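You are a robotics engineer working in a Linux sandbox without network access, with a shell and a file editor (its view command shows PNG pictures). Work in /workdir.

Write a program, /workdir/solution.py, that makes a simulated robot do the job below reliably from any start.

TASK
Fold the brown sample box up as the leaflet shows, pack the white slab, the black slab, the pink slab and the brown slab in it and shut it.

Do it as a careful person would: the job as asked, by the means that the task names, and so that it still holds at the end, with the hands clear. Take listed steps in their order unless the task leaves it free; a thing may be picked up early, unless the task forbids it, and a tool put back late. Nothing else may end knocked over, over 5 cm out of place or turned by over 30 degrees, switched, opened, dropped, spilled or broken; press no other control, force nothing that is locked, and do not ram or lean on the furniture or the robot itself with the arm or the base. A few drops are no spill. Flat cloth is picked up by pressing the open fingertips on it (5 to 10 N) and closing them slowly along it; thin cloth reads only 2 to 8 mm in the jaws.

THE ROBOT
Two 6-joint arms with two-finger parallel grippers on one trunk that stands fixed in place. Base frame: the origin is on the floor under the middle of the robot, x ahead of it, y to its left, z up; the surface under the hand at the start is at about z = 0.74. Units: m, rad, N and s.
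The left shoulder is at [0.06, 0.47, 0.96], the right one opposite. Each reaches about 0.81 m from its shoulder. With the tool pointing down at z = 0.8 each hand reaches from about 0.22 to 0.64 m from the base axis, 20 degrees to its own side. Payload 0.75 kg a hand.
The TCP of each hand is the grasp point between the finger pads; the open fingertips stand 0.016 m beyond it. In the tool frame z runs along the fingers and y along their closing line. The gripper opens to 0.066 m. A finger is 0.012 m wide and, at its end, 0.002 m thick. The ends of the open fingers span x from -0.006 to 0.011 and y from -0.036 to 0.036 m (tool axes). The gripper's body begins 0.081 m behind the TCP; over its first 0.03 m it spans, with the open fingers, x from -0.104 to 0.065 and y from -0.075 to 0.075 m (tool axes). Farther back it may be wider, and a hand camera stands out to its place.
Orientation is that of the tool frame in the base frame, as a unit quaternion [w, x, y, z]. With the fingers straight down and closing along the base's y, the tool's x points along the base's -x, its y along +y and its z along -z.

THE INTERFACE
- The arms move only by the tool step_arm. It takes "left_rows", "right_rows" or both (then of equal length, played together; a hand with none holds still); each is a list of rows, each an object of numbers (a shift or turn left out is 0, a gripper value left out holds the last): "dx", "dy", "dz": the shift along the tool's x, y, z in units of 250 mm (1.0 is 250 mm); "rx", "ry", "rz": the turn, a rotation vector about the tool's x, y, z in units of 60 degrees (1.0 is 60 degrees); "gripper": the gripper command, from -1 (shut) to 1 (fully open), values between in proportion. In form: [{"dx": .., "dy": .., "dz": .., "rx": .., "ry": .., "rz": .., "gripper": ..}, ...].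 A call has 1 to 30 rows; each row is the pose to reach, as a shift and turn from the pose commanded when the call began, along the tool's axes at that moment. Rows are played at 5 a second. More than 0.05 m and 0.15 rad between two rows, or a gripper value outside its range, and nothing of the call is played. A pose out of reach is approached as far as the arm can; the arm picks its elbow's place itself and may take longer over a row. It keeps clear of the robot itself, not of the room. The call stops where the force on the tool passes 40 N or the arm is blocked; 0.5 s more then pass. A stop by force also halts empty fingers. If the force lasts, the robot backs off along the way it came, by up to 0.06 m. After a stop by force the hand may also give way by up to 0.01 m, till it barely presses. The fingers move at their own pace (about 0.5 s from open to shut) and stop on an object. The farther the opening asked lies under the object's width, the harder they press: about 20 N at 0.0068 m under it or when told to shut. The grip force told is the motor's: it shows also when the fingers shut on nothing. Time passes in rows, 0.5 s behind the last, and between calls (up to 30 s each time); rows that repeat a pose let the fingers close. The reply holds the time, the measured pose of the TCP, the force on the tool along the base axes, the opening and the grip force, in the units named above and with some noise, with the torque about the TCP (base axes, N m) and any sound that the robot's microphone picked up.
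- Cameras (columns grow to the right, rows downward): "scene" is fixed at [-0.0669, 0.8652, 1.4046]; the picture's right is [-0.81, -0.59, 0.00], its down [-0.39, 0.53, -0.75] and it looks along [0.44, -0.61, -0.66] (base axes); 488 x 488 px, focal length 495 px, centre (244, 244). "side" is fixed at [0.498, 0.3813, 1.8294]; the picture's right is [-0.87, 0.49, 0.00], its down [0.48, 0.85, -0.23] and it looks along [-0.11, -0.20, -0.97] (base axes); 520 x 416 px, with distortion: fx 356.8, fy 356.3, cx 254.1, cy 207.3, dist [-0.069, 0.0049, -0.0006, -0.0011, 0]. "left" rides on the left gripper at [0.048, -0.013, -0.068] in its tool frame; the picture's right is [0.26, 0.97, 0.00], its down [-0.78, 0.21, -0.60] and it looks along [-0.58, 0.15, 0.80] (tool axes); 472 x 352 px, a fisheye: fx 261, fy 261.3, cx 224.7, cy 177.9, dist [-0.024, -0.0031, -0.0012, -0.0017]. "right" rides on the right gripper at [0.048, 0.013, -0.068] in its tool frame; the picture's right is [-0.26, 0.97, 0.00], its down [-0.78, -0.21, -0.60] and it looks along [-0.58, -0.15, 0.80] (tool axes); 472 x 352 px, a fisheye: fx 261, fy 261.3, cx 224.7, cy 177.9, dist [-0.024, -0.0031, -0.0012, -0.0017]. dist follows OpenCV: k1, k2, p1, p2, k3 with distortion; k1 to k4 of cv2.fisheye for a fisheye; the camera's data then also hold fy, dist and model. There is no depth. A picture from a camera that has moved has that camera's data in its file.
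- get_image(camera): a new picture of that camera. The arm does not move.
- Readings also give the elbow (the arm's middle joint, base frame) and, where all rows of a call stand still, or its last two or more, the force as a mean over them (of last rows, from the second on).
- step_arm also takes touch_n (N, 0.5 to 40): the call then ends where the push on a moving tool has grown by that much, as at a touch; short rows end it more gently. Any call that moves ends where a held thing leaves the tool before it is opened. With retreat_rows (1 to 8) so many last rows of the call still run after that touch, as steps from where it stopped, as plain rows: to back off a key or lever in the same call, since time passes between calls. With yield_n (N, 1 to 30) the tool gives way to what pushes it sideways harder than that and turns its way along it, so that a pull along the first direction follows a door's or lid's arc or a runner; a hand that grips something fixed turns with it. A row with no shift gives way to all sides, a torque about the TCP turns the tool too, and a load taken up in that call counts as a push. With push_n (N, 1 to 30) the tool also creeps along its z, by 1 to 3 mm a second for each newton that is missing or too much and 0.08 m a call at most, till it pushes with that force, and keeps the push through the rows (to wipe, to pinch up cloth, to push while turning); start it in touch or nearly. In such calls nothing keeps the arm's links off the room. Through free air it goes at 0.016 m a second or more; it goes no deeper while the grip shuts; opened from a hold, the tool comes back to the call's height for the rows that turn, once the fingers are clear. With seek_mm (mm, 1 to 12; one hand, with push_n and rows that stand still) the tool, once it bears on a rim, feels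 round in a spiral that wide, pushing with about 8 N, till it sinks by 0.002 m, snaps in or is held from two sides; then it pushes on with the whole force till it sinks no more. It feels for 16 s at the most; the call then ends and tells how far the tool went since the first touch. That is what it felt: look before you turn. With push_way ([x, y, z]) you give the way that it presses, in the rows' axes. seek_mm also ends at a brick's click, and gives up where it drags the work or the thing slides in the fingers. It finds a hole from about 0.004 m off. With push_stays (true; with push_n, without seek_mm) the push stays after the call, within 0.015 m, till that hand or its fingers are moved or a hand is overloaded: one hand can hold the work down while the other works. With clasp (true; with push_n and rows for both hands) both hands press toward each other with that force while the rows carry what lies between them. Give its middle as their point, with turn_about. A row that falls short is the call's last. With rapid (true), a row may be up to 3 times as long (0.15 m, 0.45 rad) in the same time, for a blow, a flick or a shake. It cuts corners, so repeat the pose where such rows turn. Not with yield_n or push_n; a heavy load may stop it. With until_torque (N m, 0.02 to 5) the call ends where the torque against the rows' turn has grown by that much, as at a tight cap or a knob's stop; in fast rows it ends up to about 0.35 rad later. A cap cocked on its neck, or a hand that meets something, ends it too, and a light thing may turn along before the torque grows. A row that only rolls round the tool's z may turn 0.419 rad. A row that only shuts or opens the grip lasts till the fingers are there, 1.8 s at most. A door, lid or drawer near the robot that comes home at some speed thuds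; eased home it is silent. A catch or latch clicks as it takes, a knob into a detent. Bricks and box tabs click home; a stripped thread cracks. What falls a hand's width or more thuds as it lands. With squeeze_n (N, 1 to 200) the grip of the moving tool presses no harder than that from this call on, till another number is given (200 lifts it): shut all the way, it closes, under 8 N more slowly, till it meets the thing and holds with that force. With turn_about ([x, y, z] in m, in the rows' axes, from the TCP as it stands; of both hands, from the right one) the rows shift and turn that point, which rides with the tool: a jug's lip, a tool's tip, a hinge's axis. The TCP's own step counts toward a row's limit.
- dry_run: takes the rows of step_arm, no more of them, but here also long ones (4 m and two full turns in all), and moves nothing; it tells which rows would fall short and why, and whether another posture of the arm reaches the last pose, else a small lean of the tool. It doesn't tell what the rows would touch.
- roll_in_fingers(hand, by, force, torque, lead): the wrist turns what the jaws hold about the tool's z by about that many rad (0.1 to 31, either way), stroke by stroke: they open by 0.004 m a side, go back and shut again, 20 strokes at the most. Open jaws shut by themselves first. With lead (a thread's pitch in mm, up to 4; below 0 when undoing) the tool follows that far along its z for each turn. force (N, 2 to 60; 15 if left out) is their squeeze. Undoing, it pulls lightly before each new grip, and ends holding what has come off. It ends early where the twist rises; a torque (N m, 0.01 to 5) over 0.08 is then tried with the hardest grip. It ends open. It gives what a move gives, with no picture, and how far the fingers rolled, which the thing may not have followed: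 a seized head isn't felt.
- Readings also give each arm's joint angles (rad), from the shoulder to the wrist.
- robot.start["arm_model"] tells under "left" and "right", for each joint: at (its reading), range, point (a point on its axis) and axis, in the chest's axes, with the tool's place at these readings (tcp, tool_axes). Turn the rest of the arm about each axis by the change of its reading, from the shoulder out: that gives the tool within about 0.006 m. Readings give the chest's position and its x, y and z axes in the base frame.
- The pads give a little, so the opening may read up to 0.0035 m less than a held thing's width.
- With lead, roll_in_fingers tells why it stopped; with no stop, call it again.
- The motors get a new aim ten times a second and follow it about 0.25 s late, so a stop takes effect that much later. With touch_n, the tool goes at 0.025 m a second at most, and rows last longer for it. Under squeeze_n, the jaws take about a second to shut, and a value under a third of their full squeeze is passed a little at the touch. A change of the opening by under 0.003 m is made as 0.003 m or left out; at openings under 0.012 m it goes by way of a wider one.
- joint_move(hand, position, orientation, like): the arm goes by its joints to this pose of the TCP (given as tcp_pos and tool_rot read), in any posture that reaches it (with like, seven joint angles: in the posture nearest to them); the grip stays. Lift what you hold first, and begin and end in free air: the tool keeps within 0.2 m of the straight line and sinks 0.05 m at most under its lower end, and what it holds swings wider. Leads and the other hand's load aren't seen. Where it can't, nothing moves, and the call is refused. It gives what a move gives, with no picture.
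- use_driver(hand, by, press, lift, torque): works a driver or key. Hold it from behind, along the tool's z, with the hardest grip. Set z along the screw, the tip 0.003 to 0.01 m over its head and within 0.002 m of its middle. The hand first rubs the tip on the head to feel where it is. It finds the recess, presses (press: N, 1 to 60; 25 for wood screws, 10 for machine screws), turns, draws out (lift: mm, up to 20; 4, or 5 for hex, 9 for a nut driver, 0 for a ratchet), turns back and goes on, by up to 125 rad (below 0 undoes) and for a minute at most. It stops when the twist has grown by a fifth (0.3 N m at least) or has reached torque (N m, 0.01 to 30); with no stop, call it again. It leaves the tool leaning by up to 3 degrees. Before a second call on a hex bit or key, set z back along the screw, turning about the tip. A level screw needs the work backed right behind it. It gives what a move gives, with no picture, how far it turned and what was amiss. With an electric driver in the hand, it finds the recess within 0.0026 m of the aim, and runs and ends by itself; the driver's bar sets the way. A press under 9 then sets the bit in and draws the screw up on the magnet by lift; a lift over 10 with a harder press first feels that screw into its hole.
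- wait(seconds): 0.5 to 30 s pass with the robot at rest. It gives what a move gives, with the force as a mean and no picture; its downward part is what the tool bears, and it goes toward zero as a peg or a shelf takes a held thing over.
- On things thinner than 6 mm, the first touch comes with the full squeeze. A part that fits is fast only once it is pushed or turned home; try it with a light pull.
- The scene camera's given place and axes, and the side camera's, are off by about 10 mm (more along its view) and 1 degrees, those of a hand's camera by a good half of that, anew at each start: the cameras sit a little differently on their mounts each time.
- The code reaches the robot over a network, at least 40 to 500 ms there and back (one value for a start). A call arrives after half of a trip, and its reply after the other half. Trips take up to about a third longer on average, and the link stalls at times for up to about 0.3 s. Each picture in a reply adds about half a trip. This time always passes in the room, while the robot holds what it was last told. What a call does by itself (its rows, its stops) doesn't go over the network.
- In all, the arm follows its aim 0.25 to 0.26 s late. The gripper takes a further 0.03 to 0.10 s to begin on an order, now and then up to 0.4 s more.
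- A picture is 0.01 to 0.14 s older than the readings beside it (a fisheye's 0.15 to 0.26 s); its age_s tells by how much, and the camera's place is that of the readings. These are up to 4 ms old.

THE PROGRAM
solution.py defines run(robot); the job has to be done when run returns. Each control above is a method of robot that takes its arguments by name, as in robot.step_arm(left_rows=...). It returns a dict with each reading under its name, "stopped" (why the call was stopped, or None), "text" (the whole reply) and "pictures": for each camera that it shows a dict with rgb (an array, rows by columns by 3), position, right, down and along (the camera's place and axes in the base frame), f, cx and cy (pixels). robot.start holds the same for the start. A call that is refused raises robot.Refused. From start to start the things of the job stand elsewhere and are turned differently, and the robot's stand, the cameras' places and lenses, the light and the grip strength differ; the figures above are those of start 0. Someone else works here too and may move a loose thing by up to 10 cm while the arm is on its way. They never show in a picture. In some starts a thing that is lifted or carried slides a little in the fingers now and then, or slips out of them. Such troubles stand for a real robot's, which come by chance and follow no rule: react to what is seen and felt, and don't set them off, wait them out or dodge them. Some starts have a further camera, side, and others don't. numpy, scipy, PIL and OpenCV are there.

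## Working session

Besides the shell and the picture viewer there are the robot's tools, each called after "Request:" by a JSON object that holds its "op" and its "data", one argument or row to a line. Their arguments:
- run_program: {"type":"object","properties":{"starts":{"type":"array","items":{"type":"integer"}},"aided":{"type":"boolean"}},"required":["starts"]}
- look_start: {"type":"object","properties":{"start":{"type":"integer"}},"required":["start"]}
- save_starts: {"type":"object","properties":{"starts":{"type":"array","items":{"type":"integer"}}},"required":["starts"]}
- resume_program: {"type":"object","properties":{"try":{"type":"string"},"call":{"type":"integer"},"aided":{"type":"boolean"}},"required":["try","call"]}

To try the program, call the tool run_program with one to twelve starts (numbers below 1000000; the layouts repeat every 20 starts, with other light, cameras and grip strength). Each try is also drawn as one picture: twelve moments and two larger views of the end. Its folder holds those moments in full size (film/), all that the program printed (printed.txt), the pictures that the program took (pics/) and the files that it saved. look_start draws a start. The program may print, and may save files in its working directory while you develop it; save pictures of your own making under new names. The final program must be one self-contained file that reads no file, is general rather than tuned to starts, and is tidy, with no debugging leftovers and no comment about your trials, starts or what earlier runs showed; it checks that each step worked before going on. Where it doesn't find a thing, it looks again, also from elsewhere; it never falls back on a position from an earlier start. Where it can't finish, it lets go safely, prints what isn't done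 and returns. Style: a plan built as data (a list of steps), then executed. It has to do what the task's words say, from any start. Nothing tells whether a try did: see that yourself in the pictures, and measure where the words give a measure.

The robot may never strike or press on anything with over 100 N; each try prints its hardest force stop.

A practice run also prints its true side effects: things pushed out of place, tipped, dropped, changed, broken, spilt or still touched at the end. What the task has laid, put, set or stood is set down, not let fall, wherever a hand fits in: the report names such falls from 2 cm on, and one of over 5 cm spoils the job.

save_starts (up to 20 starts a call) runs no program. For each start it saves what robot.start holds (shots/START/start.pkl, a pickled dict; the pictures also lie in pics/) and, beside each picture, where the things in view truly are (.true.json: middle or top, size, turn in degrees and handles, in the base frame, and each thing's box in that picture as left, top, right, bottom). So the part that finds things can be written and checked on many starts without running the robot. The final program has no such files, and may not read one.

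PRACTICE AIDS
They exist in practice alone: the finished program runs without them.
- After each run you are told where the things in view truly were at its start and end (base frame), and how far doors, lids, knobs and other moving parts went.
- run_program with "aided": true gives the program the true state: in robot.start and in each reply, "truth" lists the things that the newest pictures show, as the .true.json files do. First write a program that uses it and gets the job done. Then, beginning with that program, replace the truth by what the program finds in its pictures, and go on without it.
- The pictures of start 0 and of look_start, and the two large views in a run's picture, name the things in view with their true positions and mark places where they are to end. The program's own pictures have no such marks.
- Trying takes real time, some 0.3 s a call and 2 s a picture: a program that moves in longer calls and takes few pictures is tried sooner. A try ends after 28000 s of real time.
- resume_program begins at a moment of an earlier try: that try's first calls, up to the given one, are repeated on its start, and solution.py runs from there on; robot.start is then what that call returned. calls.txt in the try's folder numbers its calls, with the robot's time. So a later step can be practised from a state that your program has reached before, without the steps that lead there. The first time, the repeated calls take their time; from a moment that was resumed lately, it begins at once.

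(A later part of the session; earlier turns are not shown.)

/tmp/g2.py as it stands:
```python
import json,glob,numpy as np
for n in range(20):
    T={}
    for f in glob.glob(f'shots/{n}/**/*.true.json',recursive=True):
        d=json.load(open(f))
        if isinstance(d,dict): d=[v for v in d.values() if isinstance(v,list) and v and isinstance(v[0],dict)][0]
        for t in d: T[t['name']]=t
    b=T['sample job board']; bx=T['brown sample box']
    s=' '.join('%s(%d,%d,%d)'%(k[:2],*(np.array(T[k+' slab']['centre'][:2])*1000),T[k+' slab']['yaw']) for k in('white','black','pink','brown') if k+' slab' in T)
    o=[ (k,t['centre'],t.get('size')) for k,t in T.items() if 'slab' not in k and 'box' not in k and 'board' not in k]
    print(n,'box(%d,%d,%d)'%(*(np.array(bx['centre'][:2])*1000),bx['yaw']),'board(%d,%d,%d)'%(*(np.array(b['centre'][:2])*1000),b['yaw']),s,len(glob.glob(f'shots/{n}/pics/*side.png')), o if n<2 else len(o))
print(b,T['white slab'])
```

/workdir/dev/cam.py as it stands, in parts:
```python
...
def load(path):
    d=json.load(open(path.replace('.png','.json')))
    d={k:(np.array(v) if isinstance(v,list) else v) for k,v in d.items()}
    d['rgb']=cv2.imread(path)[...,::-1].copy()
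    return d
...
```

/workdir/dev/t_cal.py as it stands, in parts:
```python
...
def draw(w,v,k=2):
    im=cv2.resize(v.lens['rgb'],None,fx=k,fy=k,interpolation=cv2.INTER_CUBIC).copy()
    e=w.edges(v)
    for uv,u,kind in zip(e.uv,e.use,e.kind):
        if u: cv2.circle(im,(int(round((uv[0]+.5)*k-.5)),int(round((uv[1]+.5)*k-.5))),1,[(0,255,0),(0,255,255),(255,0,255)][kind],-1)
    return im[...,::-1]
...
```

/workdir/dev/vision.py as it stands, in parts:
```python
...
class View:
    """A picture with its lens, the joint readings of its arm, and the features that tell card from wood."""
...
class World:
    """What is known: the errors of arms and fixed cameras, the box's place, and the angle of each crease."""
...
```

```bash
cd /workdir; sed -i "s/b=T\['sample job board'\];/b=[t for k,t in T.items() if 'board' in k or 'tray' in k or 'mat' in k]; b=b[0] if b else dict(centre=[0,0],yaw=0);/" /tmp/g2.py; python3 /tmp/g2.py; python3 - <<'E'
import cv2,numpy as np
ims=[cv2.resize(cv2.imread(f'/workdir/shots/{n}/pics/000_right.png'),(280,209),interpolation=cv2.INTER_AREA) for n in range(20)]
cv2.imwrite('/workdir/pics/tmp.png',np.vstack([np.hstack(ims[i:i+5]) for i in range(0,20,5)]))
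E
```

```text
0 box(430,306,2) board(470,-131,-154) wh(488,-65,-152) bl(407,-104,-157) pi(534,-159,-155) br(453,-198,-150) 1 []
1 box(377,180,2) board(392,-145,-1) wh(346,-196,1) bl(436,-198,-4) pi(348,-91,-2) br(438,-93,3) 1 []
2 box(391,263,-1) board(500,-111,-135) wh(495,-43,-133) bl(431,-106,-138) pi(569,-117,-136) br(506,-180,-131) 1 0
3 box(413,290,6) board(0,0,0) wh(481,-88,-40) bl(548,-148,-45) pi(551,-9,-43) br(618,-69,-38) 1 2
4 box(288,194,-6) board(368,-157,171) wh(420,-112,173) bl(331,-98,168) pi(404,-216,170) br(315,-202,175) 1 0
5 box(466,305,33) board(441,-134,65) wh(469,-196,67) bl(507,-115,62) pi(374,-152,64) br(412,-70,69) 1 0
6 box(363,173,17) board(386,-183,0) wh(341,-235,2) bl(431,-235,-3) pi(341,-130,-1) br(431,-130,4) 1 0
7 box(316,169,10) board(0,0,0) wh(497,-215,113) bl(465,-132,108) pi(399,-253,110) br(367,-170,115) 1 0
8 box(350,343,21) board(469,-41,78) wh(510,-96,80) bl(529,-8,75) pi(408,-74,77) br(427,14,82) 1 0
9 box(429,303,32) board(543,-134,120) wh(610,-147,122) bl(565,-69,117) pi(519,-200,119) br(474,-122,124) 1 0
10 box(408,190,-11) board(442,-156,112) wh(507,-178,114) bl(473,-94,109) pi(409,-217,111) br(376,-134,116) 1 0
11 box(375,269,1) board(493,-154,8) wh(456,-212,10) bl(545,-199,5) pi(441,-108,7) br(530,-95,12) 1 0
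12 box(359,355,-24) board(415,-85,-115) wh(387,-22,-113) bl(349,-104,-118) pi(482,-67,-116) br(444,-149,-111) 1 0
13 box(404,228,-4) board(461,-184,35) wh(453,-253,37) bl(527,-202,32) pi(393,-166,34) br(468,-115,39) 1 0
14 box(361,110,-11) board(503,-254,-116) wh(476,-190,-114) bl(436,-271,-119) pi(570,-236,-117) br(531,-317,-112) 1 0
15 box(339,214,31) board(500,-144,-8) wh(448,-189,-6) bl(537,-202,-11) pi(463,-85,-9) br(552,-98,-4) 1 0
16 box(405,224,20) board(428,-168,46) wh(435,-237,48) bl(497,-172,43) pi(359,-164,45) br(421,-99,50) 1 0
17 box(385,203,14) board(520,-145,70) wh(554,-205,72) bl(584,-121,67) pi(455,-170,69) br(485,-85,74) 1 0
18 box(454,138,37) board(572,-174,-55) wh(503,-168,-53) bl(555,-241,-58) pi(589,-107,-56) br(641,-181,-51) 1 0
19 box(346,166,-5) board(427,-228,132) wh(495,-228,134) bl(436,-160,129) pi(417,-297,131) br(357,-230,136) 1 0
{'name': 'sample job board', 'centre': [0.427, -0.228, 0.744], 'size': [0.2, 0.22, 0.009], 'yaw': 132.0, 'tilt': 0, 'foot_top_z': [0.74, 0.749], 'box': [-28, -26, 149, 168]} {'name': 'white slab', 'centre': [0.495, -0.228, 0.759], 'size': [0.05, 0.07, 0.02], 'yaw': 134.0, 'tilt': 0, 'foot_top_z': [0.749, 0.769], 'box': [18, 122, 64, 165]}
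```

View /workdir/pics/tmp.png

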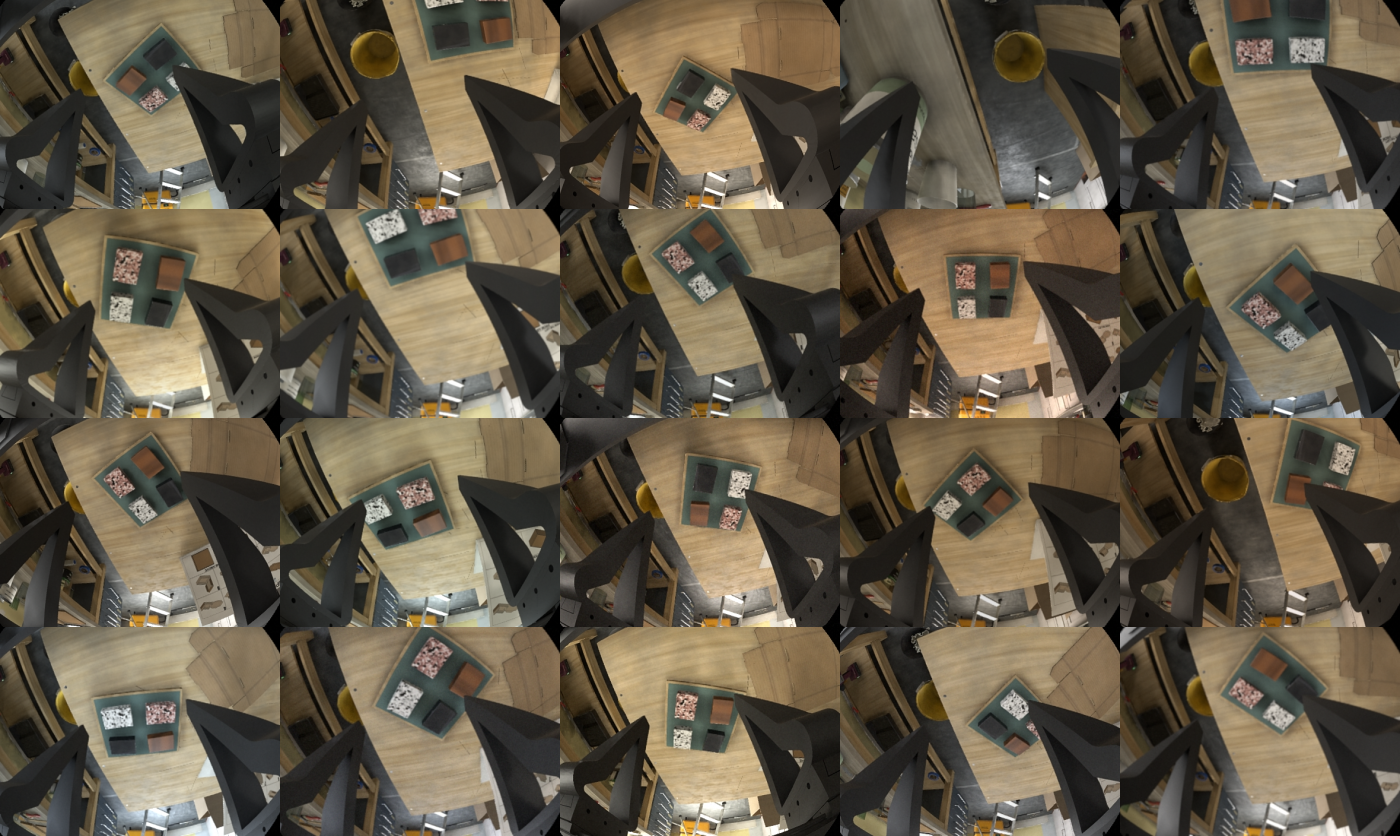

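```bash
cd /workdir; sed -i "s/o if n<2 else len(o)/o if n==3 else ''/" /tmp/g2.py; python3 /tmp/g2.py | sed -n 4p; python3 - <<'E'
import cv2,numpy as np,os
ims=[]
for n in (3,7,8,12,18,14):
    f=f'/workdir/shots/{n}/pics/000_side.png'
    ims.append(cv2.resize(cv2.imread(f),(440,352),interpolation=cv2.INTER_AREA))
cv2.imwrite('/workdir/pics/tmp.png',np.vstack([np.hstack(ims[i:i+3]) for i in range(0,6,3)]))
E
```

```text
3 box(413,290,6) board(0,0,0) wh(481,-88,-40) bl(548,-148,-45) pi(551,-9,-43) br(618,-69,-38) 1 [('sage tin lid', [0.43, -0.83, 0.933], [0.116, 0.113, 0.005]), ('sage paint tin', [0.43, -0.83, 0.865], [0.112, 0.112, 0.13])]
```

View /workdir/pics/tmp.png

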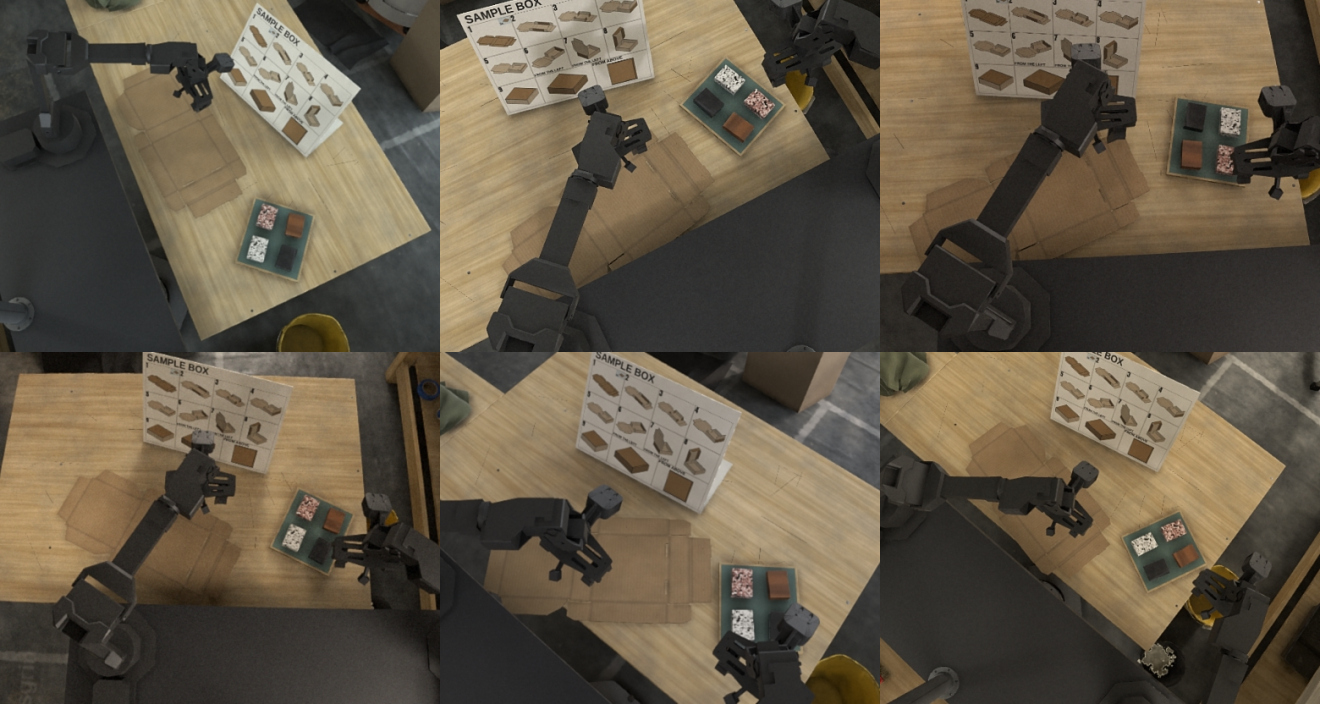

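```bash
cd /workdir/dev
cat all.py; cat > t_fold.py <<'E'
from all import *
import pickle,glob,sys
from t_cal import draw
L=[]
for f in sorted(glob.glob('../runs/*/views.pkl')):
    for rec in pickle.load(open(f,'rb')):
        if rec[0]=='look': L.append((f[8:11],)+rec)
print(len(L),[l[0] for l in L])
ims=[]
for run,tag,lens,joints,before,mine,true,mount in [L[int(i)] for i in sys.argv[1:]]:
    w=World(); w.x=dict(true); w.mount=mount; v=View('left',lens,joints)
    im=draw(w,v,1); ims.append((255*(im/255.)**.8).astype(np.uint8))
if ims: cv2.imwrite('../pics/tmp.png',np.vstack([np.hstack(ims[i:i+3]) for i in range(0,len(ims),3)]))
E
python3 t_fold.py
```

```text
import os
_d=os.path.dirname(os.path.abspath(__file__))
exec(compile(''.join(open(f'{_d}/{n}.py').read() for n in open(_d+'/parts.txt').read().split()),'lib','exec'))
STATE=None
39 ['014', '014', '015', '016', '016', '016', '016', '017', '017', '017', '017', '017', '017', '018', '018', '019', '019', '019', '020', '020', '020', '020', '020', '022', '022', '022', '023', '024', '024', '025', '025', '026', '028', '028', '029', '029', '029', '029', '029']
```

```bash
cd /workdir/dev; python3 t_fold.py 8 11 17 19 22 25 29 32 33 34 36 38
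```

```text
39 ['014', '014', '015', '016', '016', '016', '016', '017', '017', '017', '017', '017', '017', '018', '018', '019', '019', '019', '020', '020', '020', '020', '020', '022', '022', '022', '023', '024', '024', '025', '025', '026', '028', '028', '029', '029', '029', '029', '029']
```

View /workdir/pics/tmp.png

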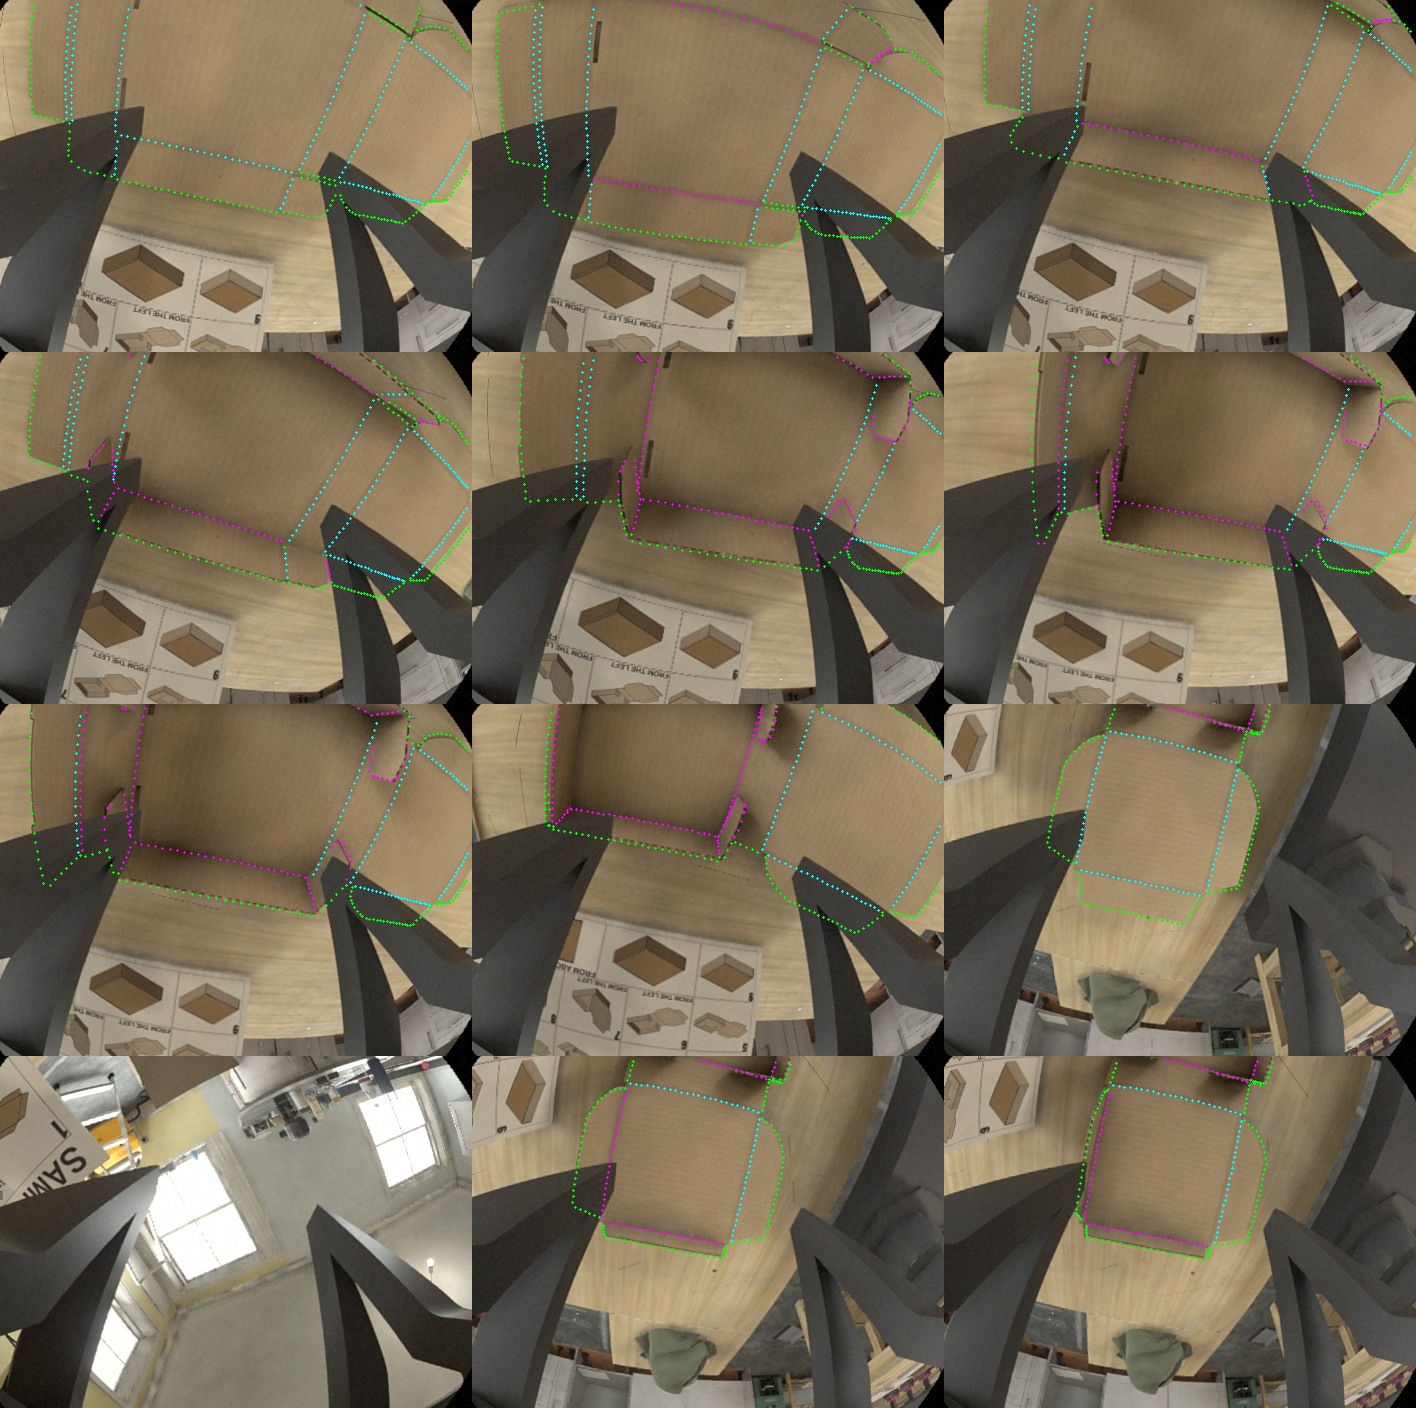

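```bash
cd /workdir/dev; python3 - <<'E'
from all import *
import pickle
L=pickle.load(open('../runs/029_start11/log.pkl','rb'))
for l in L[3:26]: print(l[1], None if l[2] is None else np.degrees(l[2]).round(), np.degrees(l[3]).round())
s=pickle.load(open('../shots/11/start.pkl','rb'))
for j in s['arm_model']['left']['joints'] if 'joints' in s['arm_model']['left'] else [s['arm_model']['left']]: print(j)
E
```

```text
rim [-47.  37.  90.  -2.  55.  44.] [-47.  34.  90.  -2.  55.  43.]
off [-47.  29.  87.  -2.  60.  44.] [-47.  31.  89.  -2.  59.  43.]
None [-47.  26.  85.  -2.  66.  44.] [-47.  28.  87.  -2.  65.  43.]
None [-16.  35.  81.  52.   1.  40.] [-17.  34.  83.  52.   1.  39.]
None [  31.   50.   77.  127. -101.   49.] [  32.   50.   78.  127. -101.   50.]
None [ 27.  47.  84. 125. -95.  52.] [ 28.  49.  85. 125. -95.  51.]
pinch [ 27.  47.  84. 125. -95.  52.] [ 28.  49.  85. 125. -95.  51.]
fold [ 28.  39.  95. 125. -89. 148.] [ 28.  41.  96. 125. -90. 145.]
None [ 27.  45.  88. 125. -93.  98.] [ 27.  44.  89. 126. -93.  98.]
carry [ 25.  49.  78. 124. -95.  93.] [ 25.  48.  80. 125. -95.  93.]
off [  29.   50.   73.  126. -100.   91.] [  28.   49.   75.  127. -100.   91.]
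None [  29.   45.   73.  125. -102.   89.] [  28.   48.   74.  126. -102.   89.]
None [  4.  22.  83.  77.  -1. -35.] [  4.  23.  84.  78.  -1. -35.]
None [  4.  22.  83.  78.  -1. -36.] [  4.  23.  84.  79.  -1. -36.]
None [  5.  24.  84.  78.   0. -36.] [  5.  23.  85.  79.  -0. -36.]
None [  49.   31.  121.  137.  -89. -108.] [  49.   29.  122.  136.  -90. -106.]
None [  44.   32.  127.  132.  -83. -105.] [  45.   32.  128.  133.  -83. -105.]
pinch [  44.   32.  127.  132.  -83. -105.] [  44.   32.  128.  133.  -83. -105.]
fold [ 79.   5. 172.  79. -85. -77.] [ 79.   4. 172.  79. -86. -78.]
None [  49.    9.  143.  116.  -69. -173.] [  49.    9.  144.  116.  -70. -174.]
off [ 48.  -4. 144. -67.  61.   5.] [  49.   -3.  145.  114.  -61. -175.]
None [ -16.    1.   92.   -3.   86. -106.] [ -17.    1.   93.   -3.   85. -106.]
None [ -16.    1.   92.   -3.   86. -106.] [ -17.    1.   93.   -3.   86. -106.]
{'at': [0.69866, 0.09076, 0.0, 1.53065, -0.00017, 1.53048, 0.69726], 'range': [[-3.05433, 3.05433], [-1.81514, 1.22173], [0.0, 0.0], [0.03491, 3.10669], [-3.05433, 3.05433], [-1.8326, 2.19911], [-3.05433, 3.05433]], 'point': [[0.06, 0.47, -0.048], [0.06, 0.47, 0.0], [0.06, 0.47, 0.0], [0.1262, 0.4144, 0.2934], [0.2792, 0.2859, 0.2832], [0.3557, 0.2217, 0.2782], [0.3549, 0.2224, 0.1734]], 'axis': [[0.0, 0.0, -1.0], [0.6432, 0.7657, 0.0], [0.0, 0.0, 0.0], [0.6432, 0.7657, 0.0], [-0.7648, 0.6423, 0.0506], [0.6432, 0.7657, 0.0002], [0.0077, -0.0068, 0.9999]], 'slides': [False, False, False, False, False, False, False], 'tcp': [0.3542, 0.223, 0.0784], 'tool_axes': [[-1.0, 0.0006, 0.0069], [0.0006, 1.0, 0.0068], [-0.0069, 0.0068, -1.0]]}
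```

```bash
cd /workdir; ls -la dev; wc -l dev/*.py
```

```text
total 6332
drwxr-xr-x 2 agent agent    4096 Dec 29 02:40 .
drwxr-xr-x 8 agent agent    4096 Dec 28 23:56 ..
-rw-r--r-- 1 agent agent   18736 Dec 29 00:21 007_start11.pkl
-rw-r--r-- 1 agent agent   18736 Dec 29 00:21 007_start4.pkl
-rw-r--r-- 1 agent agent     178 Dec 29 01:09 all.py
-rw-r--r-- 1 agent agent    3412 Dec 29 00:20 armerr.py
-rw-r--r-- 1 agent agent    1175 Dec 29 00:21 armfit.py
-rw-r--r-- 1 agent agent 6246898 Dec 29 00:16 avg.npz
-rw-r--r-- 1 agent agent     537 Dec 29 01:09 b.py
-rw-r--r-- 1 agent agent     129 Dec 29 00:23 b.sh
-rw-r--r-- 1 agent agent    1351 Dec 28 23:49 cam.py
-rw-r--r-- 1 agent agent     713 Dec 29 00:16 chroma.py
-rw-r--r-- 1 agent agent    1664 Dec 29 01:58 dry.py
-rw-r--r-- 1 agent agent     540 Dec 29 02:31 exp.py
-rw-r--r-- 1 agent agent    1761 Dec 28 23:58 exp_a.py
-rw-r--r-- 1 agent agent    2238 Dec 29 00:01 exp_b.py
-rw-r--r-- 1 agent agent     904 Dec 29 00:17 exp_c.py
-rw-r--r-- 1 agent agent    1524 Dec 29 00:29 exp_d.py
-rw-r--r-- 1 agent agent    1216 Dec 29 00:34 exp_e.py
-rw-r--r-- 1 agent agent    1153 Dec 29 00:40 exp_f.py
-rw-r--r-- 1 agent agent    1479 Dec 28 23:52 exp_fric.py
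-rw-r--r-- 1 agent agent     613 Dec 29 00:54 exp_g.py
-rw-r--r-- 1 agent agent   10136 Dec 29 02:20 explib.py
-rw-r--r-- 1 agent agent    2468 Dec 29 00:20 fingfit.py
-rw-r--r-- 1 agent agent    3221 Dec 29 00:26 kin.py
-rw-r--r-- 1 agent agent     309 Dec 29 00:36 lg.py
-rw-r--r-- 1 agent agent    1000 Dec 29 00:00 m.py
-rw-r--r-- 1 agent agent    7332 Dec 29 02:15 motion.py
-rw-r--r-- 1 agent agent    4543 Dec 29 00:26 motion_old.py
-rw-r--r-- 1 agent agent     629 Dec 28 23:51 outline.py
-rw-r--r-- 1 agent agent      30 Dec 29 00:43 parts.txt
-rw-r--r-- 1 agent agent   15663 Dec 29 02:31 prim.py
-rw-r--r-- 1 agent agent    1566 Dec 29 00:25 t_cal.py
-rw-r--r-- 1 agent agent     583 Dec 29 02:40 t_fold.py
-rw-r--r-- 1 agent agent     687 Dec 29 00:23 t_start.py
-rw-r--r-- 1 agent agent     694 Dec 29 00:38 t_top.py
-rw-r--r-- 1 agent agent    5896 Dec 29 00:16 vis0.py
-rw-r--r-- 1 agent agent   17502 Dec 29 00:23 vision.py
    4 dev/all.py
   54 dev/armerr.py
   16 dev/armfit.py
   10 dev/b.py
   31 dev/cam.py
   15 dev/chroma.py
   31 dev/dry.py
    9 dev/exp.py
   30 dev/exp_a.py
   37 dev/exp_b.py
   17 dev/exp_c.py
   25 dev/exp_d.py
   25 dev/exp_e.py
   17 dev/exp_f.py
   34 dev/exp_fric.py
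   14 dev/exp_g.py
  153 dev/explib.py
   38 dev/fingfit.py
   96 dev/kin.py
    6 dev/lg.py
   19 dev/m.py
  165 dev/motion.py
  114 dev/motion_old.py
   16 dev/outline.py
  289 dev/prim.py
   28 dev/t_cal.py
   13 dev/t_fold.py
   13 dev/t_start.py
   12 dev/t_top.py
   92 dev/vis0.py
  324 dev/vision.py
 1747 total
```

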